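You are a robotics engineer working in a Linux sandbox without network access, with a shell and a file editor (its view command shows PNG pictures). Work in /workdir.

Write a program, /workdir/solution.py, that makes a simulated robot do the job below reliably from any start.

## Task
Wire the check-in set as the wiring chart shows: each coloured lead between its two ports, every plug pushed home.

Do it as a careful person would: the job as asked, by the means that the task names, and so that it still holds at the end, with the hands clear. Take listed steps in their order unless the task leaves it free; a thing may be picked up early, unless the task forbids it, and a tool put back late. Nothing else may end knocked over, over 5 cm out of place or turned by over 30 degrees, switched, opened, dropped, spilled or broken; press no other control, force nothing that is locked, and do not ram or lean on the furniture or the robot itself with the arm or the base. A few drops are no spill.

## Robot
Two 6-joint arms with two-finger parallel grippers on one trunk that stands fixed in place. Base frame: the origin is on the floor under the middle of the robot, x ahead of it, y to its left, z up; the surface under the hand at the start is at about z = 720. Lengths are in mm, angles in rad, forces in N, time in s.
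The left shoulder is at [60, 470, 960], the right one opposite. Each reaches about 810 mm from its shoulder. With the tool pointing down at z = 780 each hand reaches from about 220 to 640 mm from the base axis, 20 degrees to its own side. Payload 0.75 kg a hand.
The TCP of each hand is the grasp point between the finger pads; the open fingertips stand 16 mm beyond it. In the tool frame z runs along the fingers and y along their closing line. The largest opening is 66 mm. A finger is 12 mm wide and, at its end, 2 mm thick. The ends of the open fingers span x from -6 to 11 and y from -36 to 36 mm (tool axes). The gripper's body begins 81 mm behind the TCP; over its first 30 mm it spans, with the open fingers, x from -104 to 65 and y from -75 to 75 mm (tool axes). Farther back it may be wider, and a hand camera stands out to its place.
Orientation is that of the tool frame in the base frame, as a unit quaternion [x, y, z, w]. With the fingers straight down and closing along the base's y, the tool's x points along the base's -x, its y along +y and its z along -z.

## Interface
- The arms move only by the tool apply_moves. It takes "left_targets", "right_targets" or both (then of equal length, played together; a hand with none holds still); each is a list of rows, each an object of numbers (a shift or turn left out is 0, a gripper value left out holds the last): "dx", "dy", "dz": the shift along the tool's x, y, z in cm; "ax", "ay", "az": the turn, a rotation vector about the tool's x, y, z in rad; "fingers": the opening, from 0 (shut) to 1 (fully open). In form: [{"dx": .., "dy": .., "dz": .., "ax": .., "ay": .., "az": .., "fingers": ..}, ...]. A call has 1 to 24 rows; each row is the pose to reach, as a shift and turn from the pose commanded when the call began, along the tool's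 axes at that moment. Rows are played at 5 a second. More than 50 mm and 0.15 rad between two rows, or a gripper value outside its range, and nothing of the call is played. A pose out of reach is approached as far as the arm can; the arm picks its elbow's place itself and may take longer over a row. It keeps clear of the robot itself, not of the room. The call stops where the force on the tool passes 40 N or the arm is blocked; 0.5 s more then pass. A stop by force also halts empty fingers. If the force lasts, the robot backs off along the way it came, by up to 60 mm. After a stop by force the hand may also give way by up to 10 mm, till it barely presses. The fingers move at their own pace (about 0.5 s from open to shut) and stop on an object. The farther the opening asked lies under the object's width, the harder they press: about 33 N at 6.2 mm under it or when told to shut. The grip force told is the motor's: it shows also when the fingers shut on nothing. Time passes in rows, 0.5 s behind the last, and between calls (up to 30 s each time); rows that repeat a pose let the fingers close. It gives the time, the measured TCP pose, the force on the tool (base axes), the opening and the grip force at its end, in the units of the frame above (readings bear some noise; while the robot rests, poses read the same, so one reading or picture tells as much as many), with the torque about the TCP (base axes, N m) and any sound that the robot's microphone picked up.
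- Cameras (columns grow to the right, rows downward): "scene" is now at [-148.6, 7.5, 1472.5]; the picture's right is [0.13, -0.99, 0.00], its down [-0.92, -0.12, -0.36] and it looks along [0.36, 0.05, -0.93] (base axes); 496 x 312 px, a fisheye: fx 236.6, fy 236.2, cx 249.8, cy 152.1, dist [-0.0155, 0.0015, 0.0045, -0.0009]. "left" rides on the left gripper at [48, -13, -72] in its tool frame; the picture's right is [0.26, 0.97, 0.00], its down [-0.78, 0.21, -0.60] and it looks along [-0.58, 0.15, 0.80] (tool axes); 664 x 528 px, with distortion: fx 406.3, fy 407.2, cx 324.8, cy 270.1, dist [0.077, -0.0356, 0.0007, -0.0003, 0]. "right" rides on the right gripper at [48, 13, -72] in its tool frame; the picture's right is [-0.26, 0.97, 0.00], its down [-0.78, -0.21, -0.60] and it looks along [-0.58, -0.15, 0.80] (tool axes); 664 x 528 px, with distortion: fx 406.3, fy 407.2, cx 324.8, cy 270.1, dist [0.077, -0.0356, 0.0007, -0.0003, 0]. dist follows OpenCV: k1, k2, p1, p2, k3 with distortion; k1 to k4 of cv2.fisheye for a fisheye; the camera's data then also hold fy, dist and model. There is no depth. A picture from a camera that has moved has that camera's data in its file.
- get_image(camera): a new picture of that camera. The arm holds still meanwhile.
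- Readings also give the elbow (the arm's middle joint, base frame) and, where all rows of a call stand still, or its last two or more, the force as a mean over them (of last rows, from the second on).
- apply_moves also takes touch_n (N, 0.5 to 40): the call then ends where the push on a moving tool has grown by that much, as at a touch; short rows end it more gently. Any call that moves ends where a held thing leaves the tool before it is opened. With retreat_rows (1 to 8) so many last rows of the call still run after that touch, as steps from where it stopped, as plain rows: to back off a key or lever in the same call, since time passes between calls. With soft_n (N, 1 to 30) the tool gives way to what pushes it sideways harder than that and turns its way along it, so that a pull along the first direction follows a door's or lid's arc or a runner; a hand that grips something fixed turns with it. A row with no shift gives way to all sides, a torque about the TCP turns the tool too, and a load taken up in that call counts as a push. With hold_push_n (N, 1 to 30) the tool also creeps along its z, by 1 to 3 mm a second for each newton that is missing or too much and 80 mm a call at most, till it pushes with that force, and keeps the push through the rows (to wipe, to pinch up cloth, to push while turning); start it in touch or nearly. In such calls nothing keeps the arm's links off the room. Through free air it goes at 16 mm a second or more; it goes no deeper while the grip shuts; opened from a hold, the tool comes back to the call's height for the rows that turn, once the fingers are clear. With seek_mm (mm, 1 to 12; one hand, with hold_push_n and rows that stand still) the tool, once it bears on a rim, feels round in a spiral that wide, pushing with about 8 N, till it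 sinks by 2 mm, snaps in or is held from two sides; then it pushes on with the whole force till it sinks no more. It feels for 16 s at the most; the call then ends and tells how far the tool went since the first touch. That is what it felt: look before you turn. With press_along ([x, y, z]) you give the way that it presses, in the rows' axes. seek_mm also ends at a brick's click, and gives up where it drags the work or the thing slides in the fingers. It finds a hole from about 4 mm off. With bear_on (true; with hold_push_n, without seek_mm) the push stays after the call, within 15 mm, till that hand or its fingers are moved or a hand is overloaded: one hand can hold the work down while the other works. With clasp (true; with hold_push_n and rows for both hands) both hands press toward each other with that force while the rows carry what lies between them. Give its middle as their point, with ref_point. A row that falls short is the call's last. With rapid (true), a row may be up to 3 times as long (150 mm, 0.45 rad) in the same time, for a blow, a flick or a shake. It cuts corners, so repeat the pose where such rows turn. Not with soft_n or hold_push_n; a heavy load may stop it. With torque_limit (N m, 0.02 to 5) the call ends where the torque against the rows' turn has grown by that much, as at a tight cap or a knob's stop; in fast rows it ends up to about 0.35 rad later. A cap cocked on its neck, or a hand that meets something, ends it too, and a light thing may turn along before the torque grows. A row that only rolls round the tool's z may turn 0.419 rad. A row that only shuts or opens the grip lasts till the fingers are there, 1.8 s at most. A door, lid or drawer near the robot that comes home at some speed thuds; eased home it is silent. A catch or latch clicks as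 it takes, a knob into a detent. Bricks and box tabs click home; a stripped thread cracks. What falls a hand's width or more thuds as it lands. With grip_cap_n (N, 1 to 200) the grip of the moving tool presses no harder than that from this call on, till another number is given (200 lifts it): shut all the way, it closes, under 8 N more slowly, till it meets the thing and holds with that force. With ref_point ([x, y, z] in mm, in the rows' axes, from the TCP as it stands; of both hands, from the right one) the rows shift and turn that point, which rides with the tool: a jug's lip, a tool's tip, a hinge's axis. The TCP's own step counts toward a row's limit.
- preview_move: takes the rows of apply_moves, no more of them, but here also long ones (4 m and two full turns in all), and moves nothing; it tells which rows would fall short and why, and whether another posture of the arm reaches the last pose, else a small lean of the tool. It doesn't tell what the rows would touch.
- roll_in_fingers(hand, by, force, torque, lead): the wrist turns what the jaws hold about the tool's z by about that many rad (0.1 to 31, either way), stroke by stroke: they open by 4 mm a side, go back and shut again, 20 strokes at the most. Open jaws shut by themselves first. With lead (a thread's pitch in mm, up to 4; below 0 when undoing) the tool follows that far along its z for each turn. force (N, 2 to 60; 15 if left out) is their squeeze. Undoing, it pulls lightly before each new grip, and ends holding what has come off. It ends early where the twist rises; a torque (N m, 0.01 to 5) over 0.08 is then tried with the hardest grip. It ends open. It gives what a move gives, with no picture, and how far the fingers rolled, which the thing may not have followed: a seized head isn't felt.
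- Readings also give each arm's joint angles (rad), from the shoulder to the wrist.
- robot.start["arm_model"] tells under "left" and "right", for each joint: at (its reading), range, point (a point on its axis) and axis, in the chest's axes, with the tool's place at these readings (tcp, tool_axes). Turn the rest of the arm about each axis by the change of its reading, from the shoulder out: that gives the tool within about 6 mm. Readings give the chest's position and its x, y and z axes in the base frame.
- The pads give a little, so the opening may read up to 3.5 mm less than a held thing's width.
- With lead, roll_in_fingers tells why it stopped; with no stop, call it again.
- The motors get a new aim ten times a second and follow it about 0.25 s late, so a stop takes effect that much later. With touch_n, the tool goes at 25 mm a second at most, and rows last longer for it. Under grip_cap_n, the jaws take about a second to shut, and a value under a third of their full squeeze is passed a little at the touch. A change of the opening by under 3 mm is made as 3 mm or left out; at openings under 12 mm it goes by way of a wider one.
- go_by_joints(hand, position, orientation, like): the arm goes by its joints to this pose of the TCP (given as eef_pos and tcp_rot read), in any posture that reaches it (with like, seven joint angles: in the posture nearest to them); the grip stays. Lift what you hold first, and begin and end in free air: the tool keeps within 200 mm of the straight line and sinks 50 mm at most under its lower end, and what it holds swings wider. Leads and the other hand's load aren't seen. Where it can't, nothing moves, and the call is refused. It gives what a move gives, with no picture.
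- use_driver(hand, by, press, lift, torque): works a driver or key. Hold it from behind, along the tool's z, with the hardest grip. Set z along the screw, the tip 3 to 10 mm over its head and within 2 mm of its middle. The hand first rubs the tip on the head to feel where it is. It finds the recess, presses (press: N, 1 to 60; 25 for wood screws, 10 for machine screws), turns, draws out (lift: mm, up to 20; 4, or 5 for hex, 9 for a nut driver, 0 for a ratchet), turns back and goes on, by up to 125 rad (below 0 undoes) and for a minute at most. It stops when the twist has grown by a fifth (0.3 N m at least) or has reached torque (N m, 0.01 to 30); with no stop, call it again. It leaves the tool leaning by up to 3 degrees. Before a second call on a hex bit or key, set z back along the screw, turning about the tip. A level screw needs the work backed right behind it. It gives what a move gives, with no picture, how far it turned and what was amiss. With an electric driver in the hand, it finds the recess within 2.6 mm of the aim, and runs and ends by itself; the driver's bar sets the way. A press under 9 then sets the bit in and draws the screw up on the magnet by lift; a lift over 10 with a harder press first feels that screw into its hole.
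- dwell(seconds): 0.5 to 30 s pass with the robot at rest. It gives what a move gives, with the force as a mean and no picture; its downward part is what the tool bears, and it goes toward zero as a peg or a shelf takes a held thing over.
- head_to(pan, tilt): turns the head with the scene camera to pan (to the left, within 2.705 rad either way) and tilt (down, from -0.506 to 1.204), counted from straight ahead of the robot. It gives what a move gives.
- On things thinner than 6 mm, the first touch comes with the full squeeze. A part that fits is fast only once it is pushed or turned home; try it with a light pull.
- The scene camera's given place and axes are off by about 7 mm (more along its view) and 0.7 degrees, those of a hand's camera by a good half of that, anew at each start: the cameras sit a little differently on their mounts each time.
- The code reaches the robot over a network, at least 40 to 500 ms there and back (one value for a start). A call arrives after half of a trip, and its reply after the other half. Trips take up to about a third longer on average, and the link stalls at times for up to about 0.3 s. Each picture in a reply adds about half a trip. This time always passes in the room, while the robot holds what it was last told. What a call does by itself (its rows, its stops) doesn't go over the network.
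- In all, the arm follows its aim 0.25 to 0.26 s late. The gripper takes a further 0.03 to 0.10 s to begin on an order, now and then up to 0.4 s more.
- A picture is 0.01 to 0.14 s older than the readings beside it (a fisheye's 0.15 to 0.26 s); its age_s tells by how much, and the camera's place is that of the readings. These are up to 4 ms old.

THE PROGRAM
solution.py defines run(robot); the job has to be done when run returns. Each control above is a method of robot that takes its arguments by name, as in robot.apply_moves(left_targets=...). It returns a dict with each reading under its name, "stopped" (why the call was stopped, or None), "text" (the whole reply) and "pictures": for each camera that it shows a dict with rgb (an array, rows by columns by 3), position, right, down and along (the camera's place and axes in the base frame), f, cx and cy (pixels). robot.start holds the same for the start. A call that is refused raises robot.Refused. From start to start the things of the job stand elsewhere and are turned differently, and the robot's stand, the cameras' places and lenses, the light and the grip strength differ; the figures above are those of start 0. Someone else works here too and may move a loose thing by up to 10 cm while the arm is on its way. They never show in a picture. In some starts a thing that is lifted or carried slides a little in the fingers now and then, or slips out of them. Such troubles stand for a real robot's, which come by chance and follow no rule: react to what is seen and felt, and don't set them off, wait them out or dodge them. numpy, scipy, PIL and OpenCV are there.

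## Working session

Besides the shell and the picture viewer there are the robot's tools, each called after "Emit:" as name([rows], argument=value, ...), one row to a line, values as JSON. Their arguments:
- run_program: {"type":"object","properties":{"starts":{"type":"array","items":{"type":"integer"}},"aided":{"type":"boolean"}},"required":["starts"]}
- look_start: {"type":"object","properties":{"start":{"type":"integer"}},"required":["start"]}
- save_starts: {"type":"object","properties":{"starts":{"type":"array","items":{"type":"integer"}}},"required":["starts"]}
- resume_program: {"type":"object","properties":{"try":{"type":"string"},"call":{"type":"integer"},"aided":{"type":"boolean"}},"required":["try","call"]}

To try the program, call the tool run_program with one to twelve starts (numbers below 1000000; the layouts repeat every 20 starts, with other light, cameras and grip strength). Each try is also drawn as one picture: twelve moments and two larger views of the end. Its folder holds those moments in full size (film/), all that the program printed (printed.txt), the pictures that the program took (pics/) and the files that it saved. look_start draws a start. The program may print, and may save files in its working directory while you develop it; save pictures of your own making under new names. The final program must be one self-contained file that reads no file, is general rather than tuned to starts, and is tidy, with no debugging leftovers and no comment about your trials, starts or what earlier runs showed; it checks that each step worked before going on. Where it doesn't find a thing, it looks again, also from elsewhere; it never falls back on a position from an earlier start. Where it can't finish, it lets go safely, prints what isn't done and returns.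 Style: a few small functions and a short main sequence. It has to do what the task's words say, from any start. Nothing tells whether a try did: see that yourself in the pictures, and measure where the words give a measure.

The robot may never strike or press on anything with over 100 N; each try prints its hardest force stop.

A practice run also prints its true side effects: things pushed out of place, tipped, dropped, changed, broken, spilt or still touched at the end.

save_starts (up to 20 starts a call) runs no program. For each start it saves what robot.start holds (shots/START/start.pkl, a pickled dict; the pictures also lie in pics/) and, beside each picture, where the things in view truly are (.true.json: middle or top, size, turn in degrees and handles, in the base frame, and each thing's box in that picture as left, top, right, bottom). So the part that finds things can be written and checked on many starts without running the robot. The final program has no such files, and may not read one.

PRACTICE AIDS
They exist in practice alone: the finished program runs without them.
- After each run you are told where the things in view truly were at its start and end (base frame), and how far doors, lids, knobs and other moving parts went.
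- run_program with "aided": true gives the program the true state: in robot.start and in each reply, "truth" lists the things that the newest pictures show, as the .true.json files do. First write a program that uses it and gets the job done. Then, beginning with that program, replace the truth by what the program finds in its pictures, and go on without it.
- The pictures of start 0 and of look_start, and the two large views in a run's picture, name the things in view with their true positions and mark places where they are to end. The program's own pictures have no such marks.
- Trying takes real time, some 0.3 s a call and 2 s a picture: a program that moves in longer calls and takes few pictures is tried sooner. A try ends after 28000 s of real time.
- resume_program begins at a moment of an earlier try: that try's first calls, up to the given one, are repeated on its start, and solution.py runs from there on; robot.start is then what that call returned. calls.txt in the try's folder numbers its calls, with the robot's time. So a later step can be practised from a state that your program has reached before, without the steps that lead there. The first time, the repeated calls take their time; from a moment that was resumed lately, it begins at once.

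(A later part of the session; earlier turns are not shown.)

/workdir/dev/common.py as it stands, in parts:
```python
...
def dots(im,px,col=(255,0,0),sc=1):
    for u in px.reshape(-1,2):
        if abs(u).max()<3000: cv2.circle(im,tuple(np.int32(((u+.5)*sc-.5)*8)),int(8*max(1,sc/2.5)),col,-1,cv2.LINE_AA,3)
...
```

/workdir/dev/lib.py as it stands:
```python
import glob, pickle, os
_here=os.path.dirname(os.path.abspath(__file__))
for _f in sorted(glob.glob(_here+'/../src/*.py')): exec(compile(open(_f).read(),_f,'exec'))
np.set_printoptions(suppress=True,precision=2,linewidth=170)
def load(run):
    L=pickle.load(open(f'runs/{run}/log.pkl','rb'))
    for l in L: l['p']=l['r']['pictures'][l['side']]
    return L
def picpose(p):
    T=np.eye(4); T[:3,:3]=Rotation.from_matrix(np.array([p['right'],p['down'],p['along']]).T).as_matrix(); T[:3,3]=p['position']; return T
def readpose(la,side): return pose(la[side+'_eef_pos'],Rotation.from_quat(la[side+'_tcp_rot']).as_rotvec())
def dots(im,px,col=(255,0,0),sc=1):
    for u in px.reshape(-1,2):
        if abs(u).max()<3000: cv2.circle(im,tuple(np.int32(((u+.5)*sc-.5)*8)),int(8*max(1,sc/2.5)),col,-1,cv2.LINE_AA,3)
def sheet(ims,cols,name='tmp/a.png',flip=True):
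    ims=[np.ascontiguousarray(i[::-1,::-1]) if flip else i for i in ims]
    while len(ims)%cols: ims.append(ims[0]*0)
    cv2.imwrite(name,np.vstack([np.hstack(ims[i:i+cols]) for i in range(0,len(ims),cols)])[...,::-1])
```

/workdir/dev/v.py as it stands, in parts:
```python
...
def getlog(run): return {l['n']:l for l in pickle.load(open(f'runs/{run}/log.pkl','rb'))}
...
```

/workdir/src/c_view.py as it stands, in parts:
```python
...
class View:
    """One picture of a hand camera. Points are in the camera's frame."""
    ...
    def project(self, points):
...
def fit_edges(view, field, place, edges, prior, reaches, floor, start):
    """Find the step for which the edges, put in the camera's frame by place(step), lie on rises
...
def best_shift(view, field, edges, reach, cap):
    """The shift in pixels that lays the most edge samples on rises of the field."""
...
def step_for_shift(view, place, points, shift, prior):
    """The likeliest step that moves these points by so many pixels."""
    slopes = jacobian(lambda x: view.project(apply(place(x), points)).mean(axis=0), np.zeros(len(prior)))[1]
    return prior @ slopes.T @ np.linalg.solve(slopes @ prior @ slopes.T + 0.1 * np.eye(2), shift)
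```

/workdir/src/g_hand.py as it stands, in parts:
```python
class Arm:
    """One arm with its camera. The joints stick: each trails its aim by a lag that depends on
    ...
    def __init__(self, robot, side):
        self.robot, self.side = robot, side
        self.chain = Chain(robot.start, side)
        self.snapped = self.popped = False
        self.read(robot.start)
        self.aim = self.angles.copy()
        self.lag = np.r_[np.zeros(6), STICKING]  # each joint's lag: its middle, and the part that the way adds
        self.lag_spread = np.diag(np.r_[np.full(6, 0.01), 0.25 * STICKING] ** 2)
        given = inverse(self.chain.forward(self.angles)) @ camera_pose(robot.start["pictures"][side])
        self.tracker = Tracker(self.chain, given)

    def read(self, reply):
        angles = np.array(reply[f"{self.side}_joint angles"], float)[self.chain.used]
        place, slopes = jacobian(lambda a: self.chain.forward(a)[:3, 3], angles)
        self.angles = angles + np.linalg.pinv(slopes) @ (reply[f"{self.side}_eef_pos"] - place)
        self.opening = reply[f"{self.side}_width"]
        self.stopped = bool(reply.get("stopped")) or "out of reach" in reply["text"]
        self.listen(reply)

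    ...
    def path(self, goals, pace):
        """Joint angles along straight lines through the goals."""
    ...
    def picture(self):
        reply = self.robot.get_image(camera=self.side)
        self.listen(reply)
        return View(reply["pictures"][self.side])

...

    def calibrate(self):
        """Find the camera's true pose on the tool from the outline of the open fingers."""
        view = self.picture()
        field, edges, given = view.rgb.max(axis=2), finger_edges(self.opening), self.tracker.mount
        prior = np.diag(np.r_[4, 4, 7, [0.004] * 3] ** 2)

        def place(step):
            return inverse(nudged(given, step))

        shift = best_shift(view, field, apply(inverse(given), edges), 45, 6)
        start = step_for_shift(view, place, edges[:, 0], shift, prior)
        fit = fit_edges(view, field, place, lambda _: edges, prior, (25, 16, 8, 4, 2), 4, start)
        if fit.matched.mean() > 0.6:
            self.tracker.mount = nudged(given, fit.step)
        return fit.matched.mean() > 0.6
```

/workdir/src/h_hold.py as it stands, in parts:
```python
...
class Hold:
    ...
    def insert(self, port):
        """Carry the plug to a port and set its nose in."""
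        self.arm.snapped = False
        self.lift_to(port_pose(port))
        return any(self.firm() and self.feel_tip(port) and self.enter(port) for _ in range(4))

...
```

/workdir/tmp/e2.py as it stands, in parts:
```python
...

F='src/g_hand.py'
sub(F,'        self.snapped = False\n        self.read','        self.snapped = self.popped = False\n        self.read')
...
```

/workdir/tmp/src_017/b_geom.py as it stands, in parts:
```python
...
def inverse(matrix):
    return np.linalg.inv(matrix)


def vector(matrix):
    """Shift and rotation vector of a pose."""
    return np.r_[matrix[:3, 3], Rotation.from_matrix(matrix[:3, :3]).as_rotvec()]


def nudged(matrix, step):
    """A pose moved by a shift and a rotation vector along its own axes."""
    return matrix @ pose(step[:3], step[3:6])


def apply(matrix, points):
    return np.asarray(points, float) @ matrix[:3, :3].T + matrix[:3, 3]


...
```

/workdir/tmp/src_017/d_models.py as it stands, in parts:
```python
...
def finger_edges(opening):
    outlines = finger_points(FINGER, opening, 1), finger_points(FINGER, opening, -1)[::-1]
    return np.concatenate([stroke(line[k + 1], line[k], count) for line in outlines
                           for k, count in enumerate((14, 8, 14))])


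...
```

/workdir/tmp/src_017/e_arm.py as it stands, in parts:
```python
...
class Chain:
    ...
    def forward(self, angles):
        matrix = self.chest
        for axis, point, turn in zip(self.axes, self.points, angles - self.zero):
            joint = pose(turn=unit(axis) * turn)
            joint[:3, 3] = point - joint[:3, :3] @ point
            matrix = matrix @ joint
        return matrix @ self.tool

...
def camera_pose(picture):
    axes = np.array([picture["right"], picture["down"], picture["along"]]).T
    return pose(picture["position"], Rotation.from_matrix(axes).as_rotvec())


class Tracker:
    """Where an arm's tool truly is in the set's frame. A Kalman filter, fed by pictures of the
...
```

View /workdir/tmp/a.png

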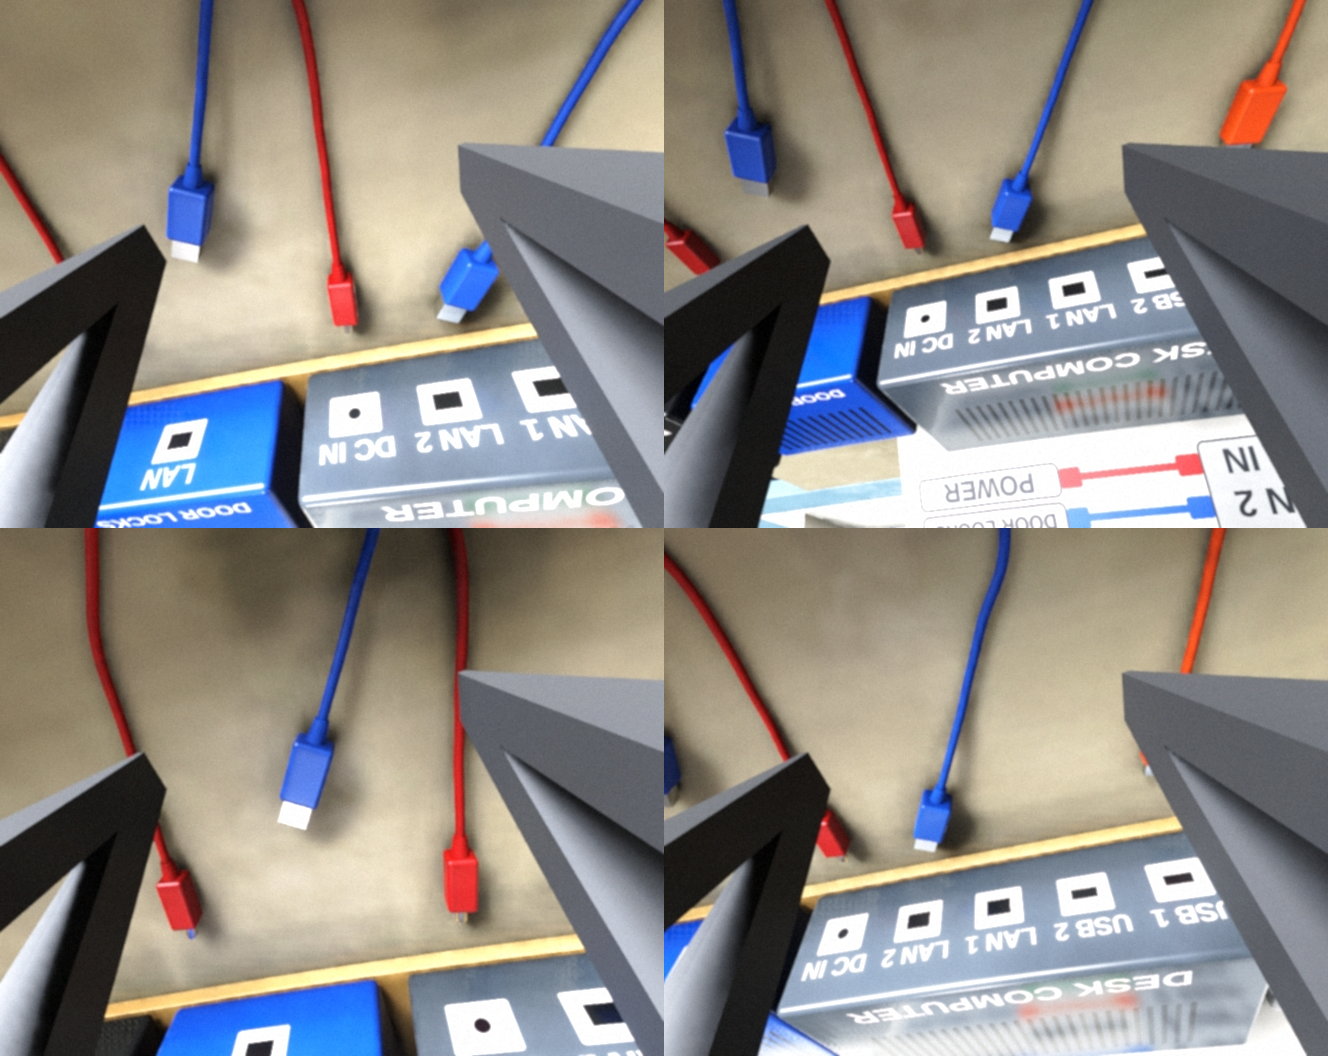

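Emit:
save_starts(starts=[40,41,42,43,44,45,46,47,48,49,50,51,52,53,54,55,56,57,58,59])

```text
shots/40: start.pkl, pics/000_scene.true.json, pics/000_right.true.json, pics/000_left.true.json
shots/41: start.pkl, pics/000_scene.true.json, pics/000_right.true.json, pics/000_left.true.json
shots/42: start.pkl, pics/000_scene.true.json, pics/000_right.true.json, pics/000_left.true.json
shots/43: start.pkl, pics/000_scene.true.json, pics/000_right.true.json, pics/000_left.true.json
shots/44: start.pkl, pics/000_scene.true.json, pics/000_right.true.json, pics/000_left.true.json
shots/45: start.pkl, pics/000_scene.true.json, pics/000_right.true.json, pics/000_left.true.json
shots/46: start.pkl, pics/000_scene.true.json, pics/000_right.true.json, pics/000_left.true.json
shots/47: start.pkl, pics/000_scene.true.json, pics/000_right.true.json, pics/000_left.true.json
shots/48: start.pkl, pics/000_scene.true.json, pics/000_right.true.json, pics/000_left.true.json
shots/49: start.pkl, pics/000_scene.true.json, pics/000_right.true.json, pics/000_left.true.json
shots/50: start.pkl, pics/000_scene.true.json, pics/000_right.true.json, pics/000_left.true.json
shots/51: start.pkl, pics/000_scene.true.json, pics/000_right.true.json, pics/000_left.true.json
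shots/52: start.pkl, pics/000_scene.true.json, pics/000_right.true.json, pics/000_left.true.json
shots/53: start.pkl, pics/000_scene.true.json, pics/000_right.true.json, pics/000_left.true.json
shots/54: start.pkl, pics/000_scene.true.json, pics/000_right.true.json, pics/000_left.true.json
shots/55: start.pkl, pics/000_scene.true.json, pics/000_right.true.json, pics/000_left.true.json
shots/56: start.pkl, pics/000_scene.true.json, pics/000_right.true.json, pics/000_left.true.json
shots/57: start.pkl, pics/000_scene.true.json, pics/000_right.true.json, pics/000_left.true.json
shots/58: start.pkl, pics/000_scene.true.json, pics/000_right.true.json, pics/000_left.true.json
shots/59: start.pkl, pics/000_scene.true.json, pics/000_right.true.json, pics/000_left.true.json
```

```bash
cd /workdir; ls dev; grep -l calib dev/*.py; cat dev/resume.py; cat dev/build.py
```

```text
ba0.py
ba1.py
ba2.py
ba3.py
ba4.py
base0.py
build.py
col.py
col2.py
common.py
crop.py
det0.py
e1.py
e2.py
e3.py
e4.py
ed.py
err.py
fing.py
fing2.py
fing3.py
fk.py
geo.py
hys.py
ins.py
kin0.py
kp.py
kp2.py
lib.py
log.py
mont.py
mont2.py
mont3.py
mosaic.py
plan.py
push.py
rect.py
replay.py
res.sh
resume.py
rig.py
show.py
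t1.py
t10.py
t11.py
t12.py
t13.py
t14.py
t15.py
t16.py
t17.py
t18.py
t19.py
t2.py
t20.py
t21.py
t22.py
t23.py
t24.py
t25.py
t26.py
t27.py
t28.py
t3.py
t4.py
t5.py
t6.py
t7.py
t8.py
t9.py
top.py
top0.py
tr.py
tru.py
v.py
vcalls.py
vlog.py
vm.py
vv.py
x1.py
dev/common.py
dev/e1.py
dev/log.py
_run2=run
def run(robot):
    import glob
    class R:
        def __getattr__(s,k): return getattr(robot,k)
    r=R(); r.start=pickle.load(open('/workdir/shots/%d/start.pkl'%RESUME_START,'rb')); r.start.setdefault('text','')
    now=robot.dwell(seconds=0.5)
    _init=Arm.__init__
    def init(a,rob,side): _init(a,rob,side); a.read(now); a.aim=a.angles.copy()
    Arm.__init__=init
    _a=Job.advance; first=[1]
    def adv(job):
        if first: first.pop(); ST['pushes']=[]; job.review_all(job.open_ports(),UNSURE); print('seated',len(job.seated)); job.tries[None]+=1
        _a(job)
    Job.advance=adv
    _run2(r)
def find_set(arm):
    l=[l for l in pickle.load(open('/workdir/runs/%s_start%d/log.pkl'%(RESUME_RUN,RESUME_START),'rb')) if l['side']==arm.side and l['n']<=RESUME_CALL][-1]
    t=arm.tracker; t.mount=l['mount']; t.state=np.r_[l['state'][:9],np.zeros(6)]; t.spread=np.diag(np.r_[1,1,.002,[.002]*6,t.LOCAL]**2); return True
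import sys,glob
s=''.join(open(f).read() for f in sorted(glob.glob('/workdir/src/*.py')))
for t in sys.argv[1:]: s+='\n\n'+open(t).read()
open('/workdir/solution.py','w').write(s); print(len(s.splitlines()),'lines')
```

```bash
cd /workdir; cat > dev/t29.py <<'E'
import sys,re,time; sys.path.insert(0,'dev')
from v import *
# calibration test on the logged calibration pictures of runs
class R: pass
def pics(run):
    names=sorted([f[:-4] for f in glob.glob(f'runs/{run}/pics/*.png') if not os.path.basename(f).startswith('000')],key=lambda f:int(os.path.basename(f).split('_')[0]))
    gi=[int(x.split()[0]) for x in open(f'runs/{run}/calls.txt') if 'get_image' in x]
    return dict(zip(gi,names))
def getp(b):
    p=json.load(open(b+'.json')); p['rgb']=np.ascontiguousarray(cv2.imread(b+'.png')[...,::-1]); return p
if __name__=='__main__':
  import lib
  _fe=lib.fit_edges; last={}
  def fe(*a): r=_fe(*a); last['f']=r; last['start']=a[-1]; return r
  lib.fit_edges=fe
  _bs=lib.best_shift
  def bs(*a): r=_bs(*a); last['s']=r; return r
  lib.best_shift=bs
  ims=[]
  for run in sys.argv[1:]:
    k=int(run.split('start')[1])
    if not os.path.exists(f'shots/{k}/start.pkl'): continue
    R.start=pickle.load(open(f'shots/{k}/start.pkl','rb')); R.start.setdefault('text','')
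    P=pics(run)
    for m in (re.match(r'\[(\d+)\] CAL (\w+) (\w+)',x) for x in open(f'runs/{run}/log.txt')):
        if not m: continue
        arm=Arm(R,m[2]); p=getp(P[int(m[1])]); arm.picture=lambda:View(p); given=arm.tracker.mount; ok=arm.calibrate(); f=last['f']
        print(run,m[1],m[2],ok,round(f.matched.mean(),2),last['s'],f.step[:3],np.degrees(f.step[3:]),arm.opening)
        if not ok or os.environ.get('ALL'):
            im=p['rgb'].copy(); v=View(p); e=finger_edges(arm.opening)[:,0]
            dots(im,v.project(apply(inverse(given),e)),(255,0,0)); dots(im,v.project(apply(inverse(nudged(given,f.step)),e)),(0,255,0)); ims.append(im)
  if ims: sheet(ims[:6],2,flip=False)
E
python3 dev/t29.py $(ls runs | grep -E '^(024|01[4-7])')
```

```text
014_start0 4 left True 0.88 [-1.5  0. ] [ 0.33  0.34 -0.4 ] [ 0.13 -0.18 -0.17] 65.9
014_start0 9 right True 0.82 [-4.5  9. ] [ 0.81 -1.31 -0.23] [0.19 0.18 0.05] 65.9
014_start1 4 left True 0.89 [-19.5  -6. ] [ 4.9   2.6  -2.87] [ 0.07 -0.24  0.25] 66.0
014_start1 9 right True 0.83 [13.5 36. ] [-4.2  -8.09  5.59] [0.21 0.09 0.34] 66.0
014_start2 4 left True 0.81 [ 9. 18.] [-1.62 -2.58 -1.29] [ 0.22 -0.18  0.07] 66.0
014_start2 9 right True 0.76 [-10.5  -9. ] [ 2.49  3.12 -2.19] [0.24 0.07 0.21] 66.0
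014_start3 4 left True 0.89 [-13.5   6. ] [ 3.14  0.04 -2.6 ] [ 0.11 -0.14 -0.21] 66.0
014_start3 9 right True 0.81 [ 3.  13.5] [-0.48 -1.59 -2.61] [0.21 0.08 0.12] 66.0
015_start1 4 left True 0.89 [-19.5  -6. ] [ 4.9   2.6  -2.87] [ 0.07 -0.24  0.25] 66.0
015_start1 9 right True 0.82 [13.5 36. ] [-4.23 -8.09  5.59] [0.21 0.1  0.34] 66.0
015_start3 4 left True 0.88 [-13.5   6. ] [ 3.12  0.02 -2.57] [ 0.11 -0.13 -0.21] 66.0
015_start3 9 right True 0.85 [ 3.  13.5] [-0.5  -1.58 -2.67] [0.21 0.09 0.13] 66.0
016_start10 4 left True 0.88 [-10.5  -1.5] [ 2.51 -0.57  2.64] [ 0.22 -0.2   0.02] 65.9
016_start10 9 right True 0.85 [3.  7.5] [-0.62 -2.58  3.09] [0.02 0.21 0.23] 65.9
016_start11 4 left True 0.9 [-21.  -9.] [4.69 1.14 1.53] [ 0.25 -0.18 -0.08] 66.0
016_start11 9 right True 0.79 [-10.5   9. ] [ 2.03 -1.31 -0.13] [0.12 0.16 0.1 ] 66.0
016_start12 4 left True 0.81 [4.5 6. ] [ 0.86  1.27 -6.1 ] [ 0.13 -0.09 -0.05] 66.0
016_start12 9 right True 0.86 [  1.5 -10.5] [-0.29  1.55  2.01] [0.2  0.13 0.52] 66.0
016_start13 4 left True 0.81 [ 28.5 -12. ] [-1.44  0.85 15.92] [ 0.06  0.22 -0.16] 66.0
016_start13 9 right True 0.85 [ 10.5 -18. ] [-2.3   2.72  1.77] [0.12 0.21 0.03] 66.0
016_start14 4 left True 0.89 [4.5 0. ] [ 0.97 -1.16  5.32] [ 0.18 -0.24 -0.  ] 66.0
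016_start14 9 right True 0.82 [-15.  -19.5] [3.13 2.33 4.23] [0.01 0.25 0.06] 66.0
016_start15 4 left True 0.85 [ 1.5 21. ] [-0.32 -4.1   0.86] [ 0.17 -0.1  -0.01] 65.9
016_start15 9 right True 0.9 [3.  1.5] [ 0.27  1.07 -4.66] [0.15 0.22 0.38] 65.9
016_start4 4 left True 0.81 [ 7.5 16.5] [-1.59 -2.35 -1.47] [ 0.23 -0.16  0.06] 66.0
016_start4 9 right True 0.86 [-4.5 -6. ] [1.14 0.42 3.04] [0.35 0.08 0.5 ] 66.0
016_start5 4 left True 0.76 [ 21. -15.] [-2.11  3.64  7.17] [ 0.29 -0.22  0.12] 66.1
016_start5 9 right True 0.82 [4.5 6. ] [-1.07 -0.45 -1.84] [0.05 0.16 0.23] 66.1
016_start6 4 left True 0.83 [-10.5  -1.5] [ 2.59  1.08 -1.04] [ 0.23 -0.15 -0.19] 66.0
016_start6 13 right True 0.96 [4.5 6. ] [ -4.28   5.42 -13.58] [0.07 0.21 0.22] 66.0
016_start7 4 left True 0.89 [-15.   13.5] [ 3.66 -2.4  -0.72] [ 0.16 -0.18 -0.3 ] 66.0
016_start7 9 right True 0.86 [ 13.5 -21. ] [-1.51  2.42  4.52] [0.09 0.04 0.4 ] 66.0
016_start8 4 left True 0.86 [-13.5  15. ] [ 3.16 -1.19 -3.43] [ 0.26 -0.13 -0.31] 66.0
016_start8 9 right True 0.83 [6. 3.] [-1.48  0.02 -0.28] [0.14 0.16 0.33] 66.0
016_start9 4 left True 0.85 [-15.   6.] [ 3.66 -1.35  0.97] [ 0.21 -0.18 -0.2 ] 66.1
016_start9 9 right True 0.82 [  7.5 -12. ] [-0.26  0.17  5.99] [ 0.11  0.09 -0.11] 66.1
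017_start16 4 left True 0.86 [ 4.5 16.5] [-0.9  -2.59 -1.46] [ 0.31 -0.13 -0.17] 66.0
017_start16 9 right True 0.76 [3.  7.5] [ 0.4  -0.36 -4.09] [0.07 0.09 0.22] 66.0
017_start17 4 left True 0.88 [-25.5  -1.5] [ 3.94 -1.31  4.86] [ 0.29 -0.07 -0.34] 65.9
017_start17 9 right True 0.83 [-21.   22.5] [ 2.85 -2.02 -6.61] [0.07 0.12 0.21] 65.9
017_start18 4 left True 0.88 [  9.  -10.5] [-1.74  2.42  0.72] [ 0.29 -0.1  -0.59] 66.0
017_start18 9 right True 0.86 [ 10.5 -24. ] [-1.33  3.    4.17] [0.1  0.16 0.28] 66.0
017_start19 4 left True 0.86 [-6.   1.5] [ 1.66  0.2  -0.94] [ 0.19 -0.26  0.11] 66.0
017_start19 9 right False 0.56 [-31.5  18. ] [  4.86   0.11 -11.19] [ 0.06  0.05 -0.01] 66.0
017_start19 11 right True 0.74 [-31.5  18. ] [ 5.07 -0.69 -8.85] [0.11 0.07 0.2 ] 66.0
017_start23 4 left True 0.85 [-3.  13.5] [ 0.76 -2.26 -0.4 ] [ 0.14 -0.1  -0.39] 65.9
017_start23 9 right True 0.79 [-10.5  15. ] [ 3.34 -4.82  6.14] [0.18 0.06 0.52] 65.9
017_start26 4 left True 0.81 [ 9. -3.] [-1.33  1.87 -2.62] [ 0.23 -0.17 -0.14] 66.0
017_start26 11 right True 0.81 [-15.  18.] [ 3.1  -3.18  0.06] [0.24 0.15 0.2 ] 66.0
017_start27 4 left True 0.85 [-9.  6.] [ 1.14 -2.46  4.31] [ 0.32 -0.17 -0.32] 66.0
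017_start27 9 right True 0.69 [ -4.5 -12. ] [ 2.29  3.92 -4.46] [0.18 0.11 0.03] 66.0
017_start28 4 left True 0.83 [-13.5  22.5] [ 3.05 -4.61  1.23] [ 0.21 -0.13 -0.27] 66.0
017_start28 9 right True 0.85 [ 4.5 -3. ] [-0.54 -0.71  3.77] [0.12 0.2  0.33] 66.0
017_start32 4 left False 0.57 [-22.5   3. ] [ 2.57  1.99 -6.44] [ 0.09 -0.06  0.1 ] 66.0
017_start32 6 left True 0.82 [-4.5  0. ] [-2.19 -3.38 11.46] [ 0.37 -0.19 -0.1 ] 66.0
017_start32 11 right True 0.85 [18.  -7.5] [-4.15  0.86  0.78] [-0.05  0.22 -0.03] 66.0
024_start40 4 left True 0.9 [-1.5  1.5] [-1.87  1.31 -5.76] [ 0.18 -0.05 -0.7 ] 65.9
024_start40 9 right True 0.86 [22.5  0. ] [-4.32  1.33 -4.32] [ 0.12  0.2  -0.1 ] 65.9
024_start41 4 left True 0.79 [16.5 21. ] [-1.33 -1.2  -8.77] [ 0.05 -0.16  0.04] 66.0
024_start41 9 right True 0.85 [  3. -12.] [-0.71  3.14 -1.03] [0.2  0.14 0.19] 66.0
024_start42 4 left True 0.79 [ 1.5 15. ] [ 1.71 -0.16 -7.04] [ 0.09 -0.16 -0.03] 66.0
024_start42 9 right True 0.85 [ 12.  -16.5] [-3.07  3.89 -0.38] [0.15 0.18 0.08] 66.0
024_start43 4 left True 0.88 [  0. -15.] [ 0.21  3.58 -0.66] [ 0.13 -0.16 -0.27] 66.0
024_start43 9 right True 0.85 [ 7.5 12. ] [-1.84 -2.93  1.84] [0.1  0.17 0.13] 66.0
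024_start44 4 left True 0.76 [1.5 3. ] [ 0.76  0.97 -3.14] [ 0.23 -0.16 -0.12] 66.0
024_start44 9 right True 0.89 [ 7.5 24. ] [-3.   -3.02 -4.6 ] [0.14 0.15 0.04] 66.0
024_start45 4 left True 0.86 [ -4.5 -13.5] [0.84 3.83 0.54] [ 0.19 -0.04 -0.77] 66.0
024_start45 9 right True 0.88 [-1.5 34.5] [-1.53 -5.35 -5.05] [-0.03  0.22 -0.33] 66.0
024_start46 4 left True 0.92 [ 1.5 13.5] [ 2.27  0.21 -7.9 ] [ 0.17 -0.18  0.09] 66.1
024_start46 11 right True 0.78 [-22.5 -16.5] [ 6.1   3.83 -2.12] [0.14 0.14 0.19] 66.1
024_start47 4 left True 0.83 [  0. -42.] [-0.12  8.5   1.06] [ 0.14 -0.21 -0.13] 66.0
024_start47 9 right True 0.79 [-4.5 42. ] [-0.47 -6.65 -5.12] [0.03 0.1  0.16] 66.0
024_start48 4 left True 0.85 [10.5 24. ] [ 0.1  -2.09 -7.79] [ 0.1  -0.21  0.27] 66.0
024_start48 9 right True 0.82 [-1.5 -7.5] [0.04 1.14 0.89] [0.01 0.2  0.13] 66.0
024_start49 4 left True 0.71 [ 1.5 -3. ] [ 0.16  0.78 -1.15] [ 0.09 -0.19 -0.52] 66.1
024_start49 9 right False 0.47 [ -4.5 -12. ] [2.85 0.15 6.97] [ 0.12 -0.06  0.25] 66.1
024_start49 11 right False 0.39 [ -4.5 -13.5] [1.34 1.79 2.04] [ 0.1  -0.04 -0.02] 66.1
024_start49 13 right False 0.31 [-36.   6.] [ 5.42 -3.17  8.72] [-0.01  0.07 -0.01] 66.1
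024_start49 15 right False 0.54 [ -4.5 -13.5] [2.66 0.24 7.13] [0.15 0.09 0.17] 66.1
024_start50 4 left True 0.83 [18.  22.5] [ -0.52   1.31 -15.47] [-0.01 -0.17 -0.01] 66.0
024_start50 9 right True 0.81 [  6. -24.] [-1.1   2.52  3.97] [0.14 0.1  0.81] 66.0
024_start51 4 left True 0.67 [-22.5   4.5] [ 4.66  0.38 -3.53] [-0.   -0.   -0.07] 65.9
024_start51 13 right True 0.86 [13.5 -9. ] [-2.71  0.89  2.65] [0.03 0.13 0.46] 65.9
```

View /workdir/tmp/a.png

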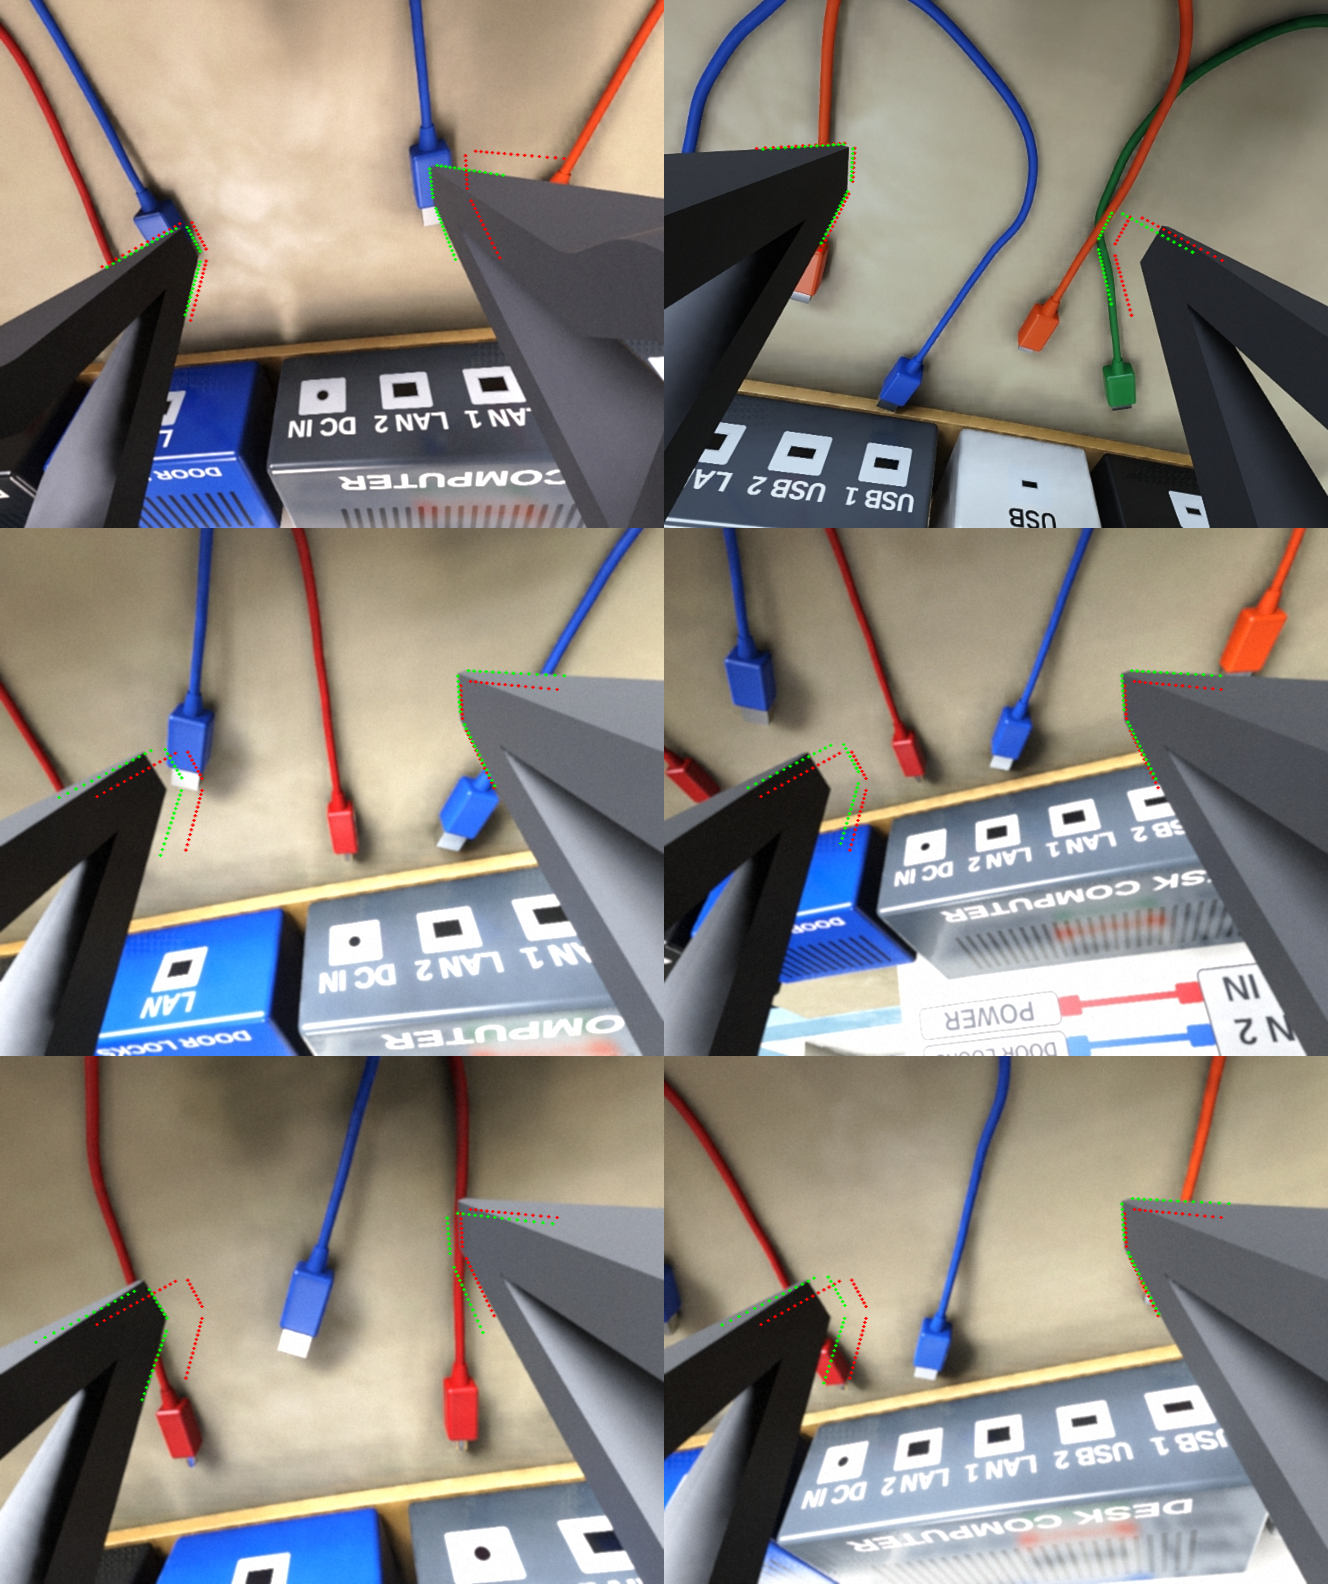

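```bash
cd /workdir; cp -r src tmp/src_024; cat dev/ed.py; cat > tmp/e.py <<'E'
import sys; sys.path.insert(0,'dev')
from ed import *
s=open('src/g_hand.py').read()
i=s.index('    def calibrate(self):')
s=s[:i]+'''    def calibrate(self):
        """Find the camera's true pose on the tool from the outline of the open fingers; keeps the best so far."""
        view = self.picture()
        field, edges = view.rgb.max(axis=2), finger_edges(self.opening)
        prior = np.diag(np.r_[4, 4, 7, [0.004] * 3] ** 2)

        def place(step):
            return inverse(nudged(self.given, step))

        for start in np.outer(range(-21, 22, 6), np.eye(6)[2]):
            shift = best_shift(view, field, apply(place(start), edges), 60, 6)
            start = start + step_for_shift(view, lambda step: place(start + step), edges[:, 0], shift, np.diag([99, 99, 0, 0, 0, 0]))
            fit = fit_edges(view, field, place, lambda _: edges, prior, (12, 8, 4, 2), 4, start)
            if fit.matched.mean() > self.agreement:
                self.tracker.mount, self.agreement = nudged(self.given, fit.step), fit.matched.mean()

'''
s=s.replace('''        given = inverse(self.chain.forward(self.angles)) @ camera_pose(robot.start["pictures"][side])
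        self.tracker = Tracker(self.chain, given)
''','''        self.given = inverse(self.chain.forward(self.angles)) @ camera_pose(robot.start["pictures"][side])
        self.tracker, self.agreement = Tracker(self.chain, self.given), 0.0
''')
open('src/g_hand.py','w').write(s)
E
python3 tmp/e.py; cat > dev/t30.py <<'E'
import sys,re,time; sys.path.insert(0,'dev')
from t29 import *
ims=[]
for run in sys.argv[1:]:
    k=int(run.split('start')[1])
    if not os.path.exists(f'shots/{k}/start.pkl'): continue
    R.start=pickle.load(open(f'shots/{k}/start.pkl','rb')); R.start.setdefault('text','')
    P=pics(run); L=getlog(run) if os.path.exists(f'runs/{run}/log.pkl') else {}
    for side in ('left','right'):
        ns=[int(m[1]) for m in (re.match(r'\[(\d+)\] (CAL|ACQ) (\w+)',x) for x in open(f'runs/{run}/log.txt')) if m and P[int(m[1])].endswith(side)]
        old=[l['mount'] for l in L.values() if l['side']==side][:1]
        out=[]
        for p in [R.start['pictures'][side]]+[getp(P[n]) for n in ns][:3]:
            arm=Arm(R,side); arm.picture=lambda:View(p); t=time.time(); arm.calibrate(); v=vector(inverse(old[0] if old else arm.given)@arm.tracker.mount)
            out.append(f"{arm.agreement:.2f} {v[0]:5.1f}{v[1]:5.1f}{v[2]:5.1f}")
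        print(run[4:],side[0],' | '.join(out))
print(time.time()-t)
E
python3 dev/t30.py $(ls runs | grep -E '^(024|01[467])')
```

```text
def sub(f,a,b):
    f='/workdir/'+f; s=open(f).read(); assert s.count(a)>=1,(f,a); open(f,'w').write(s.replace(a,b))
def cut(f,a,b,new):
    f='/workdir/'+f; s=open(f).read(); i=s.index(a); j=s.index(b,i) if b else len(s); open(f,'w').write(s[:i]+new+s[j:])
start0 l 0.86  -0.1  0.0 -0.0 | 0.88  -0.0  0.0 -0.0 | 0.89   0.1  0.1 -0.4
start0 r 0.74  -0.1 -0.3 -0.1 | 0.88  -0.0  0.1  0.0 | 0.82   0.4 -0.0 -0.0
start1 l 0.88  -0.3 -0.1 -0.0 | 0.92   0.0 -0.0 -0.0 | 0.90  -0.3 -0.1 -0.0
start1 r 0.88  -0.0  0.1 -0.0 | 0.86   0.0  0.0  0.0 | 0.75   0.0  0.1  0.0
start2 l 0.74  -0.3  0.3 -0.2 | 0.85  -0.1  0.1 -0.0 | 0.78  -0.3  0.2 -0.1
start2 r 0.79   0.0  0.1 -0.2 | 0.83  -0.0  0.1 -0.2 | 0.71   0.2  0.1 -0.2
start3 l 0.85  -0.1 -0.1 -0.0 | 0.89   0.0 -0.0 -0.0 | 0.90  -0.1 -0.1 -0.0
start3 r 0.53  -0.2 -0.4 -0.1 | 0.88  -0.1 -0.0 -0.0 | 0.79   0.2 -0.0 -0.1
start10 l 0.67   0.0  0.1 -0.3 | 0.89   0.1 -0.0 -0.0 | 0.88  -0.0 -0.0 -0.0
start10 r 0.75  -0.2  0.4 -1.2 | 0.85  -0.0  0.0 -0.0 | 0.79   0.2 -0.1  0.2
start11 l 0.67  -0.3  0.1 -0.1 | 0.88  -0.1  0.0  0.0 | 0.72  -0.4  0.0 -0.1
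start11 r 0.61  -0.1 -0.2 -0.4 | 0.85  -0.1 -0.0 -0.0 | 0.74   0.0  0.0  0.1
start12 l 0.88   0.2  0.1  0.0 | 0.85   0.1  0.0  0.0 | 0.86   0.1  0.1 -0.0
start12 r 0.79  -0.2  0.8 -1.8 | 0.89  -0.0 -0.0  0.0 | 0.83   0.2 -0.1  0.0
start13 l 0.79   0.4  0.6 -1.4 | 0.76   0.3  0.5 -1.1 | 0.71   0.0 -0.0 -0.0
start13 r 0.83   0.1  0.2 -0.1 | 0.85  -0.0 -0.0 -0.0 | 0.64   0.5  0.0 -0.0
start14 l 0.81  -0.2  0.0 -0.0 | 0.89   0.0  0.0  0.0 | 0.71  -0.2  0.1 -0.1
start14 r 0.76   0.1  0.1 -0.0 | 0.82  -0.0 -0.0  0.1 | 0.69   0.4  0.1 -0.1
start15 l 0.74  -0.2  0.1 -0.2 | 0.83   0.0  0.0 -0.0 | 0.72  -0.3 -0.1 -0.2
start15 r 0.78   0.5  0.2 -0.0 | 0.92  -0.0  0.0 -0.0 | 0.76   0.3  0.1 -0.0
start4 l 0.69  -0.2  0.1 -0.0 | 0.81   0.0 -0.0  0.0 | 0.60  -0.3 -0.2  0.0
start4 r 0.71   0.2 -0.0  0.0 | 0.86  -0.1  0.0 -0.1 | 0.58  -0.1  0.1 -0.7
start5 l 0.79  -0.2  0.1 -0.1 | 0.78   0.1 -0.1 -0.1 | 0.76  -0.3  0.0 -0.0
start5 r 0.74   0.2  0.0 -0.2 | 0.86  -0.1 -0.0 -0.0 | 0.76   0.1 -0.0 -0.0
start6 l 0.85   0.1  0.0 -0.2 | 0.88   0.1  0.0  0.0 | 0.81  -0.3  0.1 -0.2 | 0.86  -0.2  0.0 -0.1
start6 r 0.83   0.3 -0.1 -0.1 | 0.96   0.0 -0.0 -0.0 | 0.90   0.2 -0.1 -0.0
start7 l 0.83  -0.2  0.0 -0.0 | 0.93   0.0  0.0 -0.0 | 0.81  -0.2  0.2 -0.1
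start7 r 0.47  -3.0 -1.8  8.9 | 0.88  -0.0 -0.0  0.0 | 0.75   0.1 -0.1  0.0
start8 l 0.71   0.2  0.5 -1.4 | 0.93   0.1  0.0 -0.0 | 0.76   0.1 -0.1 -0.1
start8 r 0.74   0.1  0.1 -0.0 | 0.88  -0.0  0.1 -0.1 | 0.81   0.2  0.2 -0.2
start9 l 0.75  -0.2  0.2 -0.1 | 0.90   0.1  0.0  0.0 | 0.75  -0.2  0.2 -0.1
start9 r 0.72   0.0 -0.0 -0.1 | 0.83  -0.2  0.4 -0.9 | 0.68  -0.1  0.1  0.0
start16 l 0.82  -0.2 -0.0 -0.1 | 0.90   0.0  0.0 -0.0 | 0.76  -0.4 -0.1 -0.1
start16 r 0.72  -0.0  0.4 -1.1 | 0.82  -0.0  0.0 -0.4 | 0.65   0.4  0.2 -0.5
start17 l 0.76   0.0  0.0 -0.1 | 0.88   0.0 -0.0  0.0 | 0.81  -0.1 -0.0 -0.1
start17 r 0.78   0.1  0.0 -0.0 | 0.86  -0.0 -0.0  0.0 | 0.58  -0.1 -0.2  0.4
start18 l 0.82  -0.1  0.1 -0.1 | 0.90   0.0  0.0  0.0 | 0.81  -0.1  0.0 -0.1
start18 r 0.81   0.0  0.1 -0.1 | 0.89  -0.0  0.0 -0.1 | 0.83   0.1  0.0 -0.3
start19 l 0.88  -0.2  0.2 -0.0 | 0.92   0.1  0.1 -0.2 | 0.83  -0.5  0.1 -0.0
start19 r 0.62  -0.2  0.5 -1.5 | 0.57  -0.2  0.7 -2.0 | 0.76   0.0  0.0 -0.1 | 0.56   0.2  0.0 -0.2
start23 l 0.90  -0.0  0.1 -0.1 | 0.86   0.1  0.1 -0.1 | 0.89  -0.0  0.0 -0.1
start23 r 0.82  -0.1  0.0  0.1 | 0.79  -0.1 -0.0  0.1 | 0.78   0.1  0.1 -0.1
start26 l 0.88   0.1  0.1 -0.1 | 0.83  -0.0  0.0  0.0 | 0.79  -0.1  0.0  0.0 | 0.83  -0.1  0.1 -0.0
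start26 r 0.68  -0.2  0.6 -1.8 | 0.81   0.1  0.1 -0.1 | 0.78  -0.1  0.7 -1.8
start27 l 0.81  -0.2  0.1 -0.0 | 0.86   0.0  0.1 -0.1 | 0.81  -0.2  0.1 -0.0
start27 r 0.49   5.6  0.7-18.3 | 0.75   0.0  0.1  0.0 | 0.68   0.2  0.1 -0.2
start28 l 0.72   0.7  0.6 -2.3 | 0.85   0.0 -0.0  0.0 | 0.76   0.1 -0.1 -0.0
start28 r 0.74  -0.4  1.1 -2.4 | 0.86  -0.0 -0.0 -0.0 | 0.75   0.1  0.2 -0.4
start32 l 0.79   0.1 -0.1 -0.1 | 0.86  -0.1 -0.0 -0.0 | 0.82  -0.0 -0.0  0.0 | 0.82  -0.0  0.1 -0.0
start32 r 0.60   0.4 -0.2 -0.0 | 0.88  -0.0 -0.0  0.0 | 0.85   0.1 -0.1  0.0
start40 l 0.90   0.1  0.0  0.1 | 0.86   0.0 -0.1  0.1 | 0.88  -0.0  0.0  0.0
start40 r 0.60   0.2  0.0 -0.0 | 0.86  -0.0 -0.0 -0.0 | 0.90   0.0 -0.0 -0.1
start41 l 0.81  -0.1  0.1 -0.0 | 0.85   0.1  0.0  0.0 | 0.76  -0.3  0.1 -0.1
start41 r 0.83   0.1  0.1  0.0 | 0.88  -0.1  0.0  0.0 | 0.79   0.2 -0.0  0.0
start42 l 0.82  -0.3  0.3 -0.1 | 0.83   0.0  0.1 -0.0 | 0.89  -0.2  0.1 -0.0
start42 r 0.53  -1.8  2.0 -7.4 | 0.89   0.1  0.1  0.0 | 0.86   0.1  0.1  0.0
start43 l 0.82   0.2  3.5 -0.7 | 0.89   0.3  3.6 -0.7 | 0.86   0.1  3.6 -0.7
start43 r 0.76  -1.9 -2.7  1.5 | 0.89  -1.8 -2.9  1.8 | 0.85  -1.7 -3.0  1.9
start44 l 0.74  -0.1  0.2 -0.2 | 0.78   0.0 -0.0  0.0 | 0.78   0.0  0.0 -0.0
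start44 r 0.58  -0.0  0.2  0.1 | 0.89  -0.0 -0.0  0.0 | 0.76  -0.0 -0.0  0.1
start45 l 0.85  -0.1  0.0  0.0 | 0.86   0.0 -0.0  0.0 | 0.83  -0.1  0.0 -0.0
start45 r 0.67  -0.0  0.1 -0.0 | 0.89  -0.0 -0.0  0.0 | 0.82   0.1  0.0 -0.0
start46 l 0.88  -0.1  0.1 -0.0 | 0.90  -0.0 -0.0 -0.0 | 0.85  -0.2  0.1 -0.1 | 0.90  -0.0 -0.1  0.0
start46 r 0.83   0.1  0.2 -0.2 | 0.78   0.0  0.0 -0.1 | 0.76   0.0  0.0 -0.0
start47 l 0.85  -0.0  0.1 -0.0 | 0.86  -0.0 -0.0  0.0 | 0.76  -0.3 -0.0 -0.1
start47 r 0.74   0.0  0.1 -0.6 | 0.83   0.0  0.0 -0.1 | 0.61  -0.0 -0.1  0.2
start48 l 0.72   0.2  0.5 -1.2 | 0.85  -0.0 -0.0 -0.0 | 0.86   0.1 -0.1 -0.1
start48 r 0.81   0.1  0.2  0.0 | 0.85  -0.0  0.0  0.1 | 0.75   0.3  0.1  0.0
start49 l 0.81  -0.2  0.2  0.4 | 0.71  -0.0  0.1  0.0 | 0.81  -0.4  0.4  0.3
start49 r 0.39   3.4 -0.3  8.9 | 0.71   4.5 -1.6 12.9 | 0.76   4.3 -1.5 12.9 | 0.36   0.7 -4.1 20.2
start50 l 0.79  -0.3  0.1 -0.3 | 0.81  -0.1  0.0 -0.2 | 0.86  -0.3  0.0 -0.3
start50 r 0.68  -0.8  1.5 -4.0 | 0.75   0.0  0.0 -0.0 | 0.82   0.1  0.1 -0.2
start51 l 0.81  -0.3 -0.3  0.9 | 0.74   0.0 -0.0  0.0 | 0.72  -0.2 -0.4  0.9 | 0.57  -0.4 -0.4  0.9
start51 r 0.67   0.1  0.0 -0.1 | 0.86  -0.0 -0.0  0.0 | 0.72   0.2  0.0 -0.2
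0.30074644088745117
```

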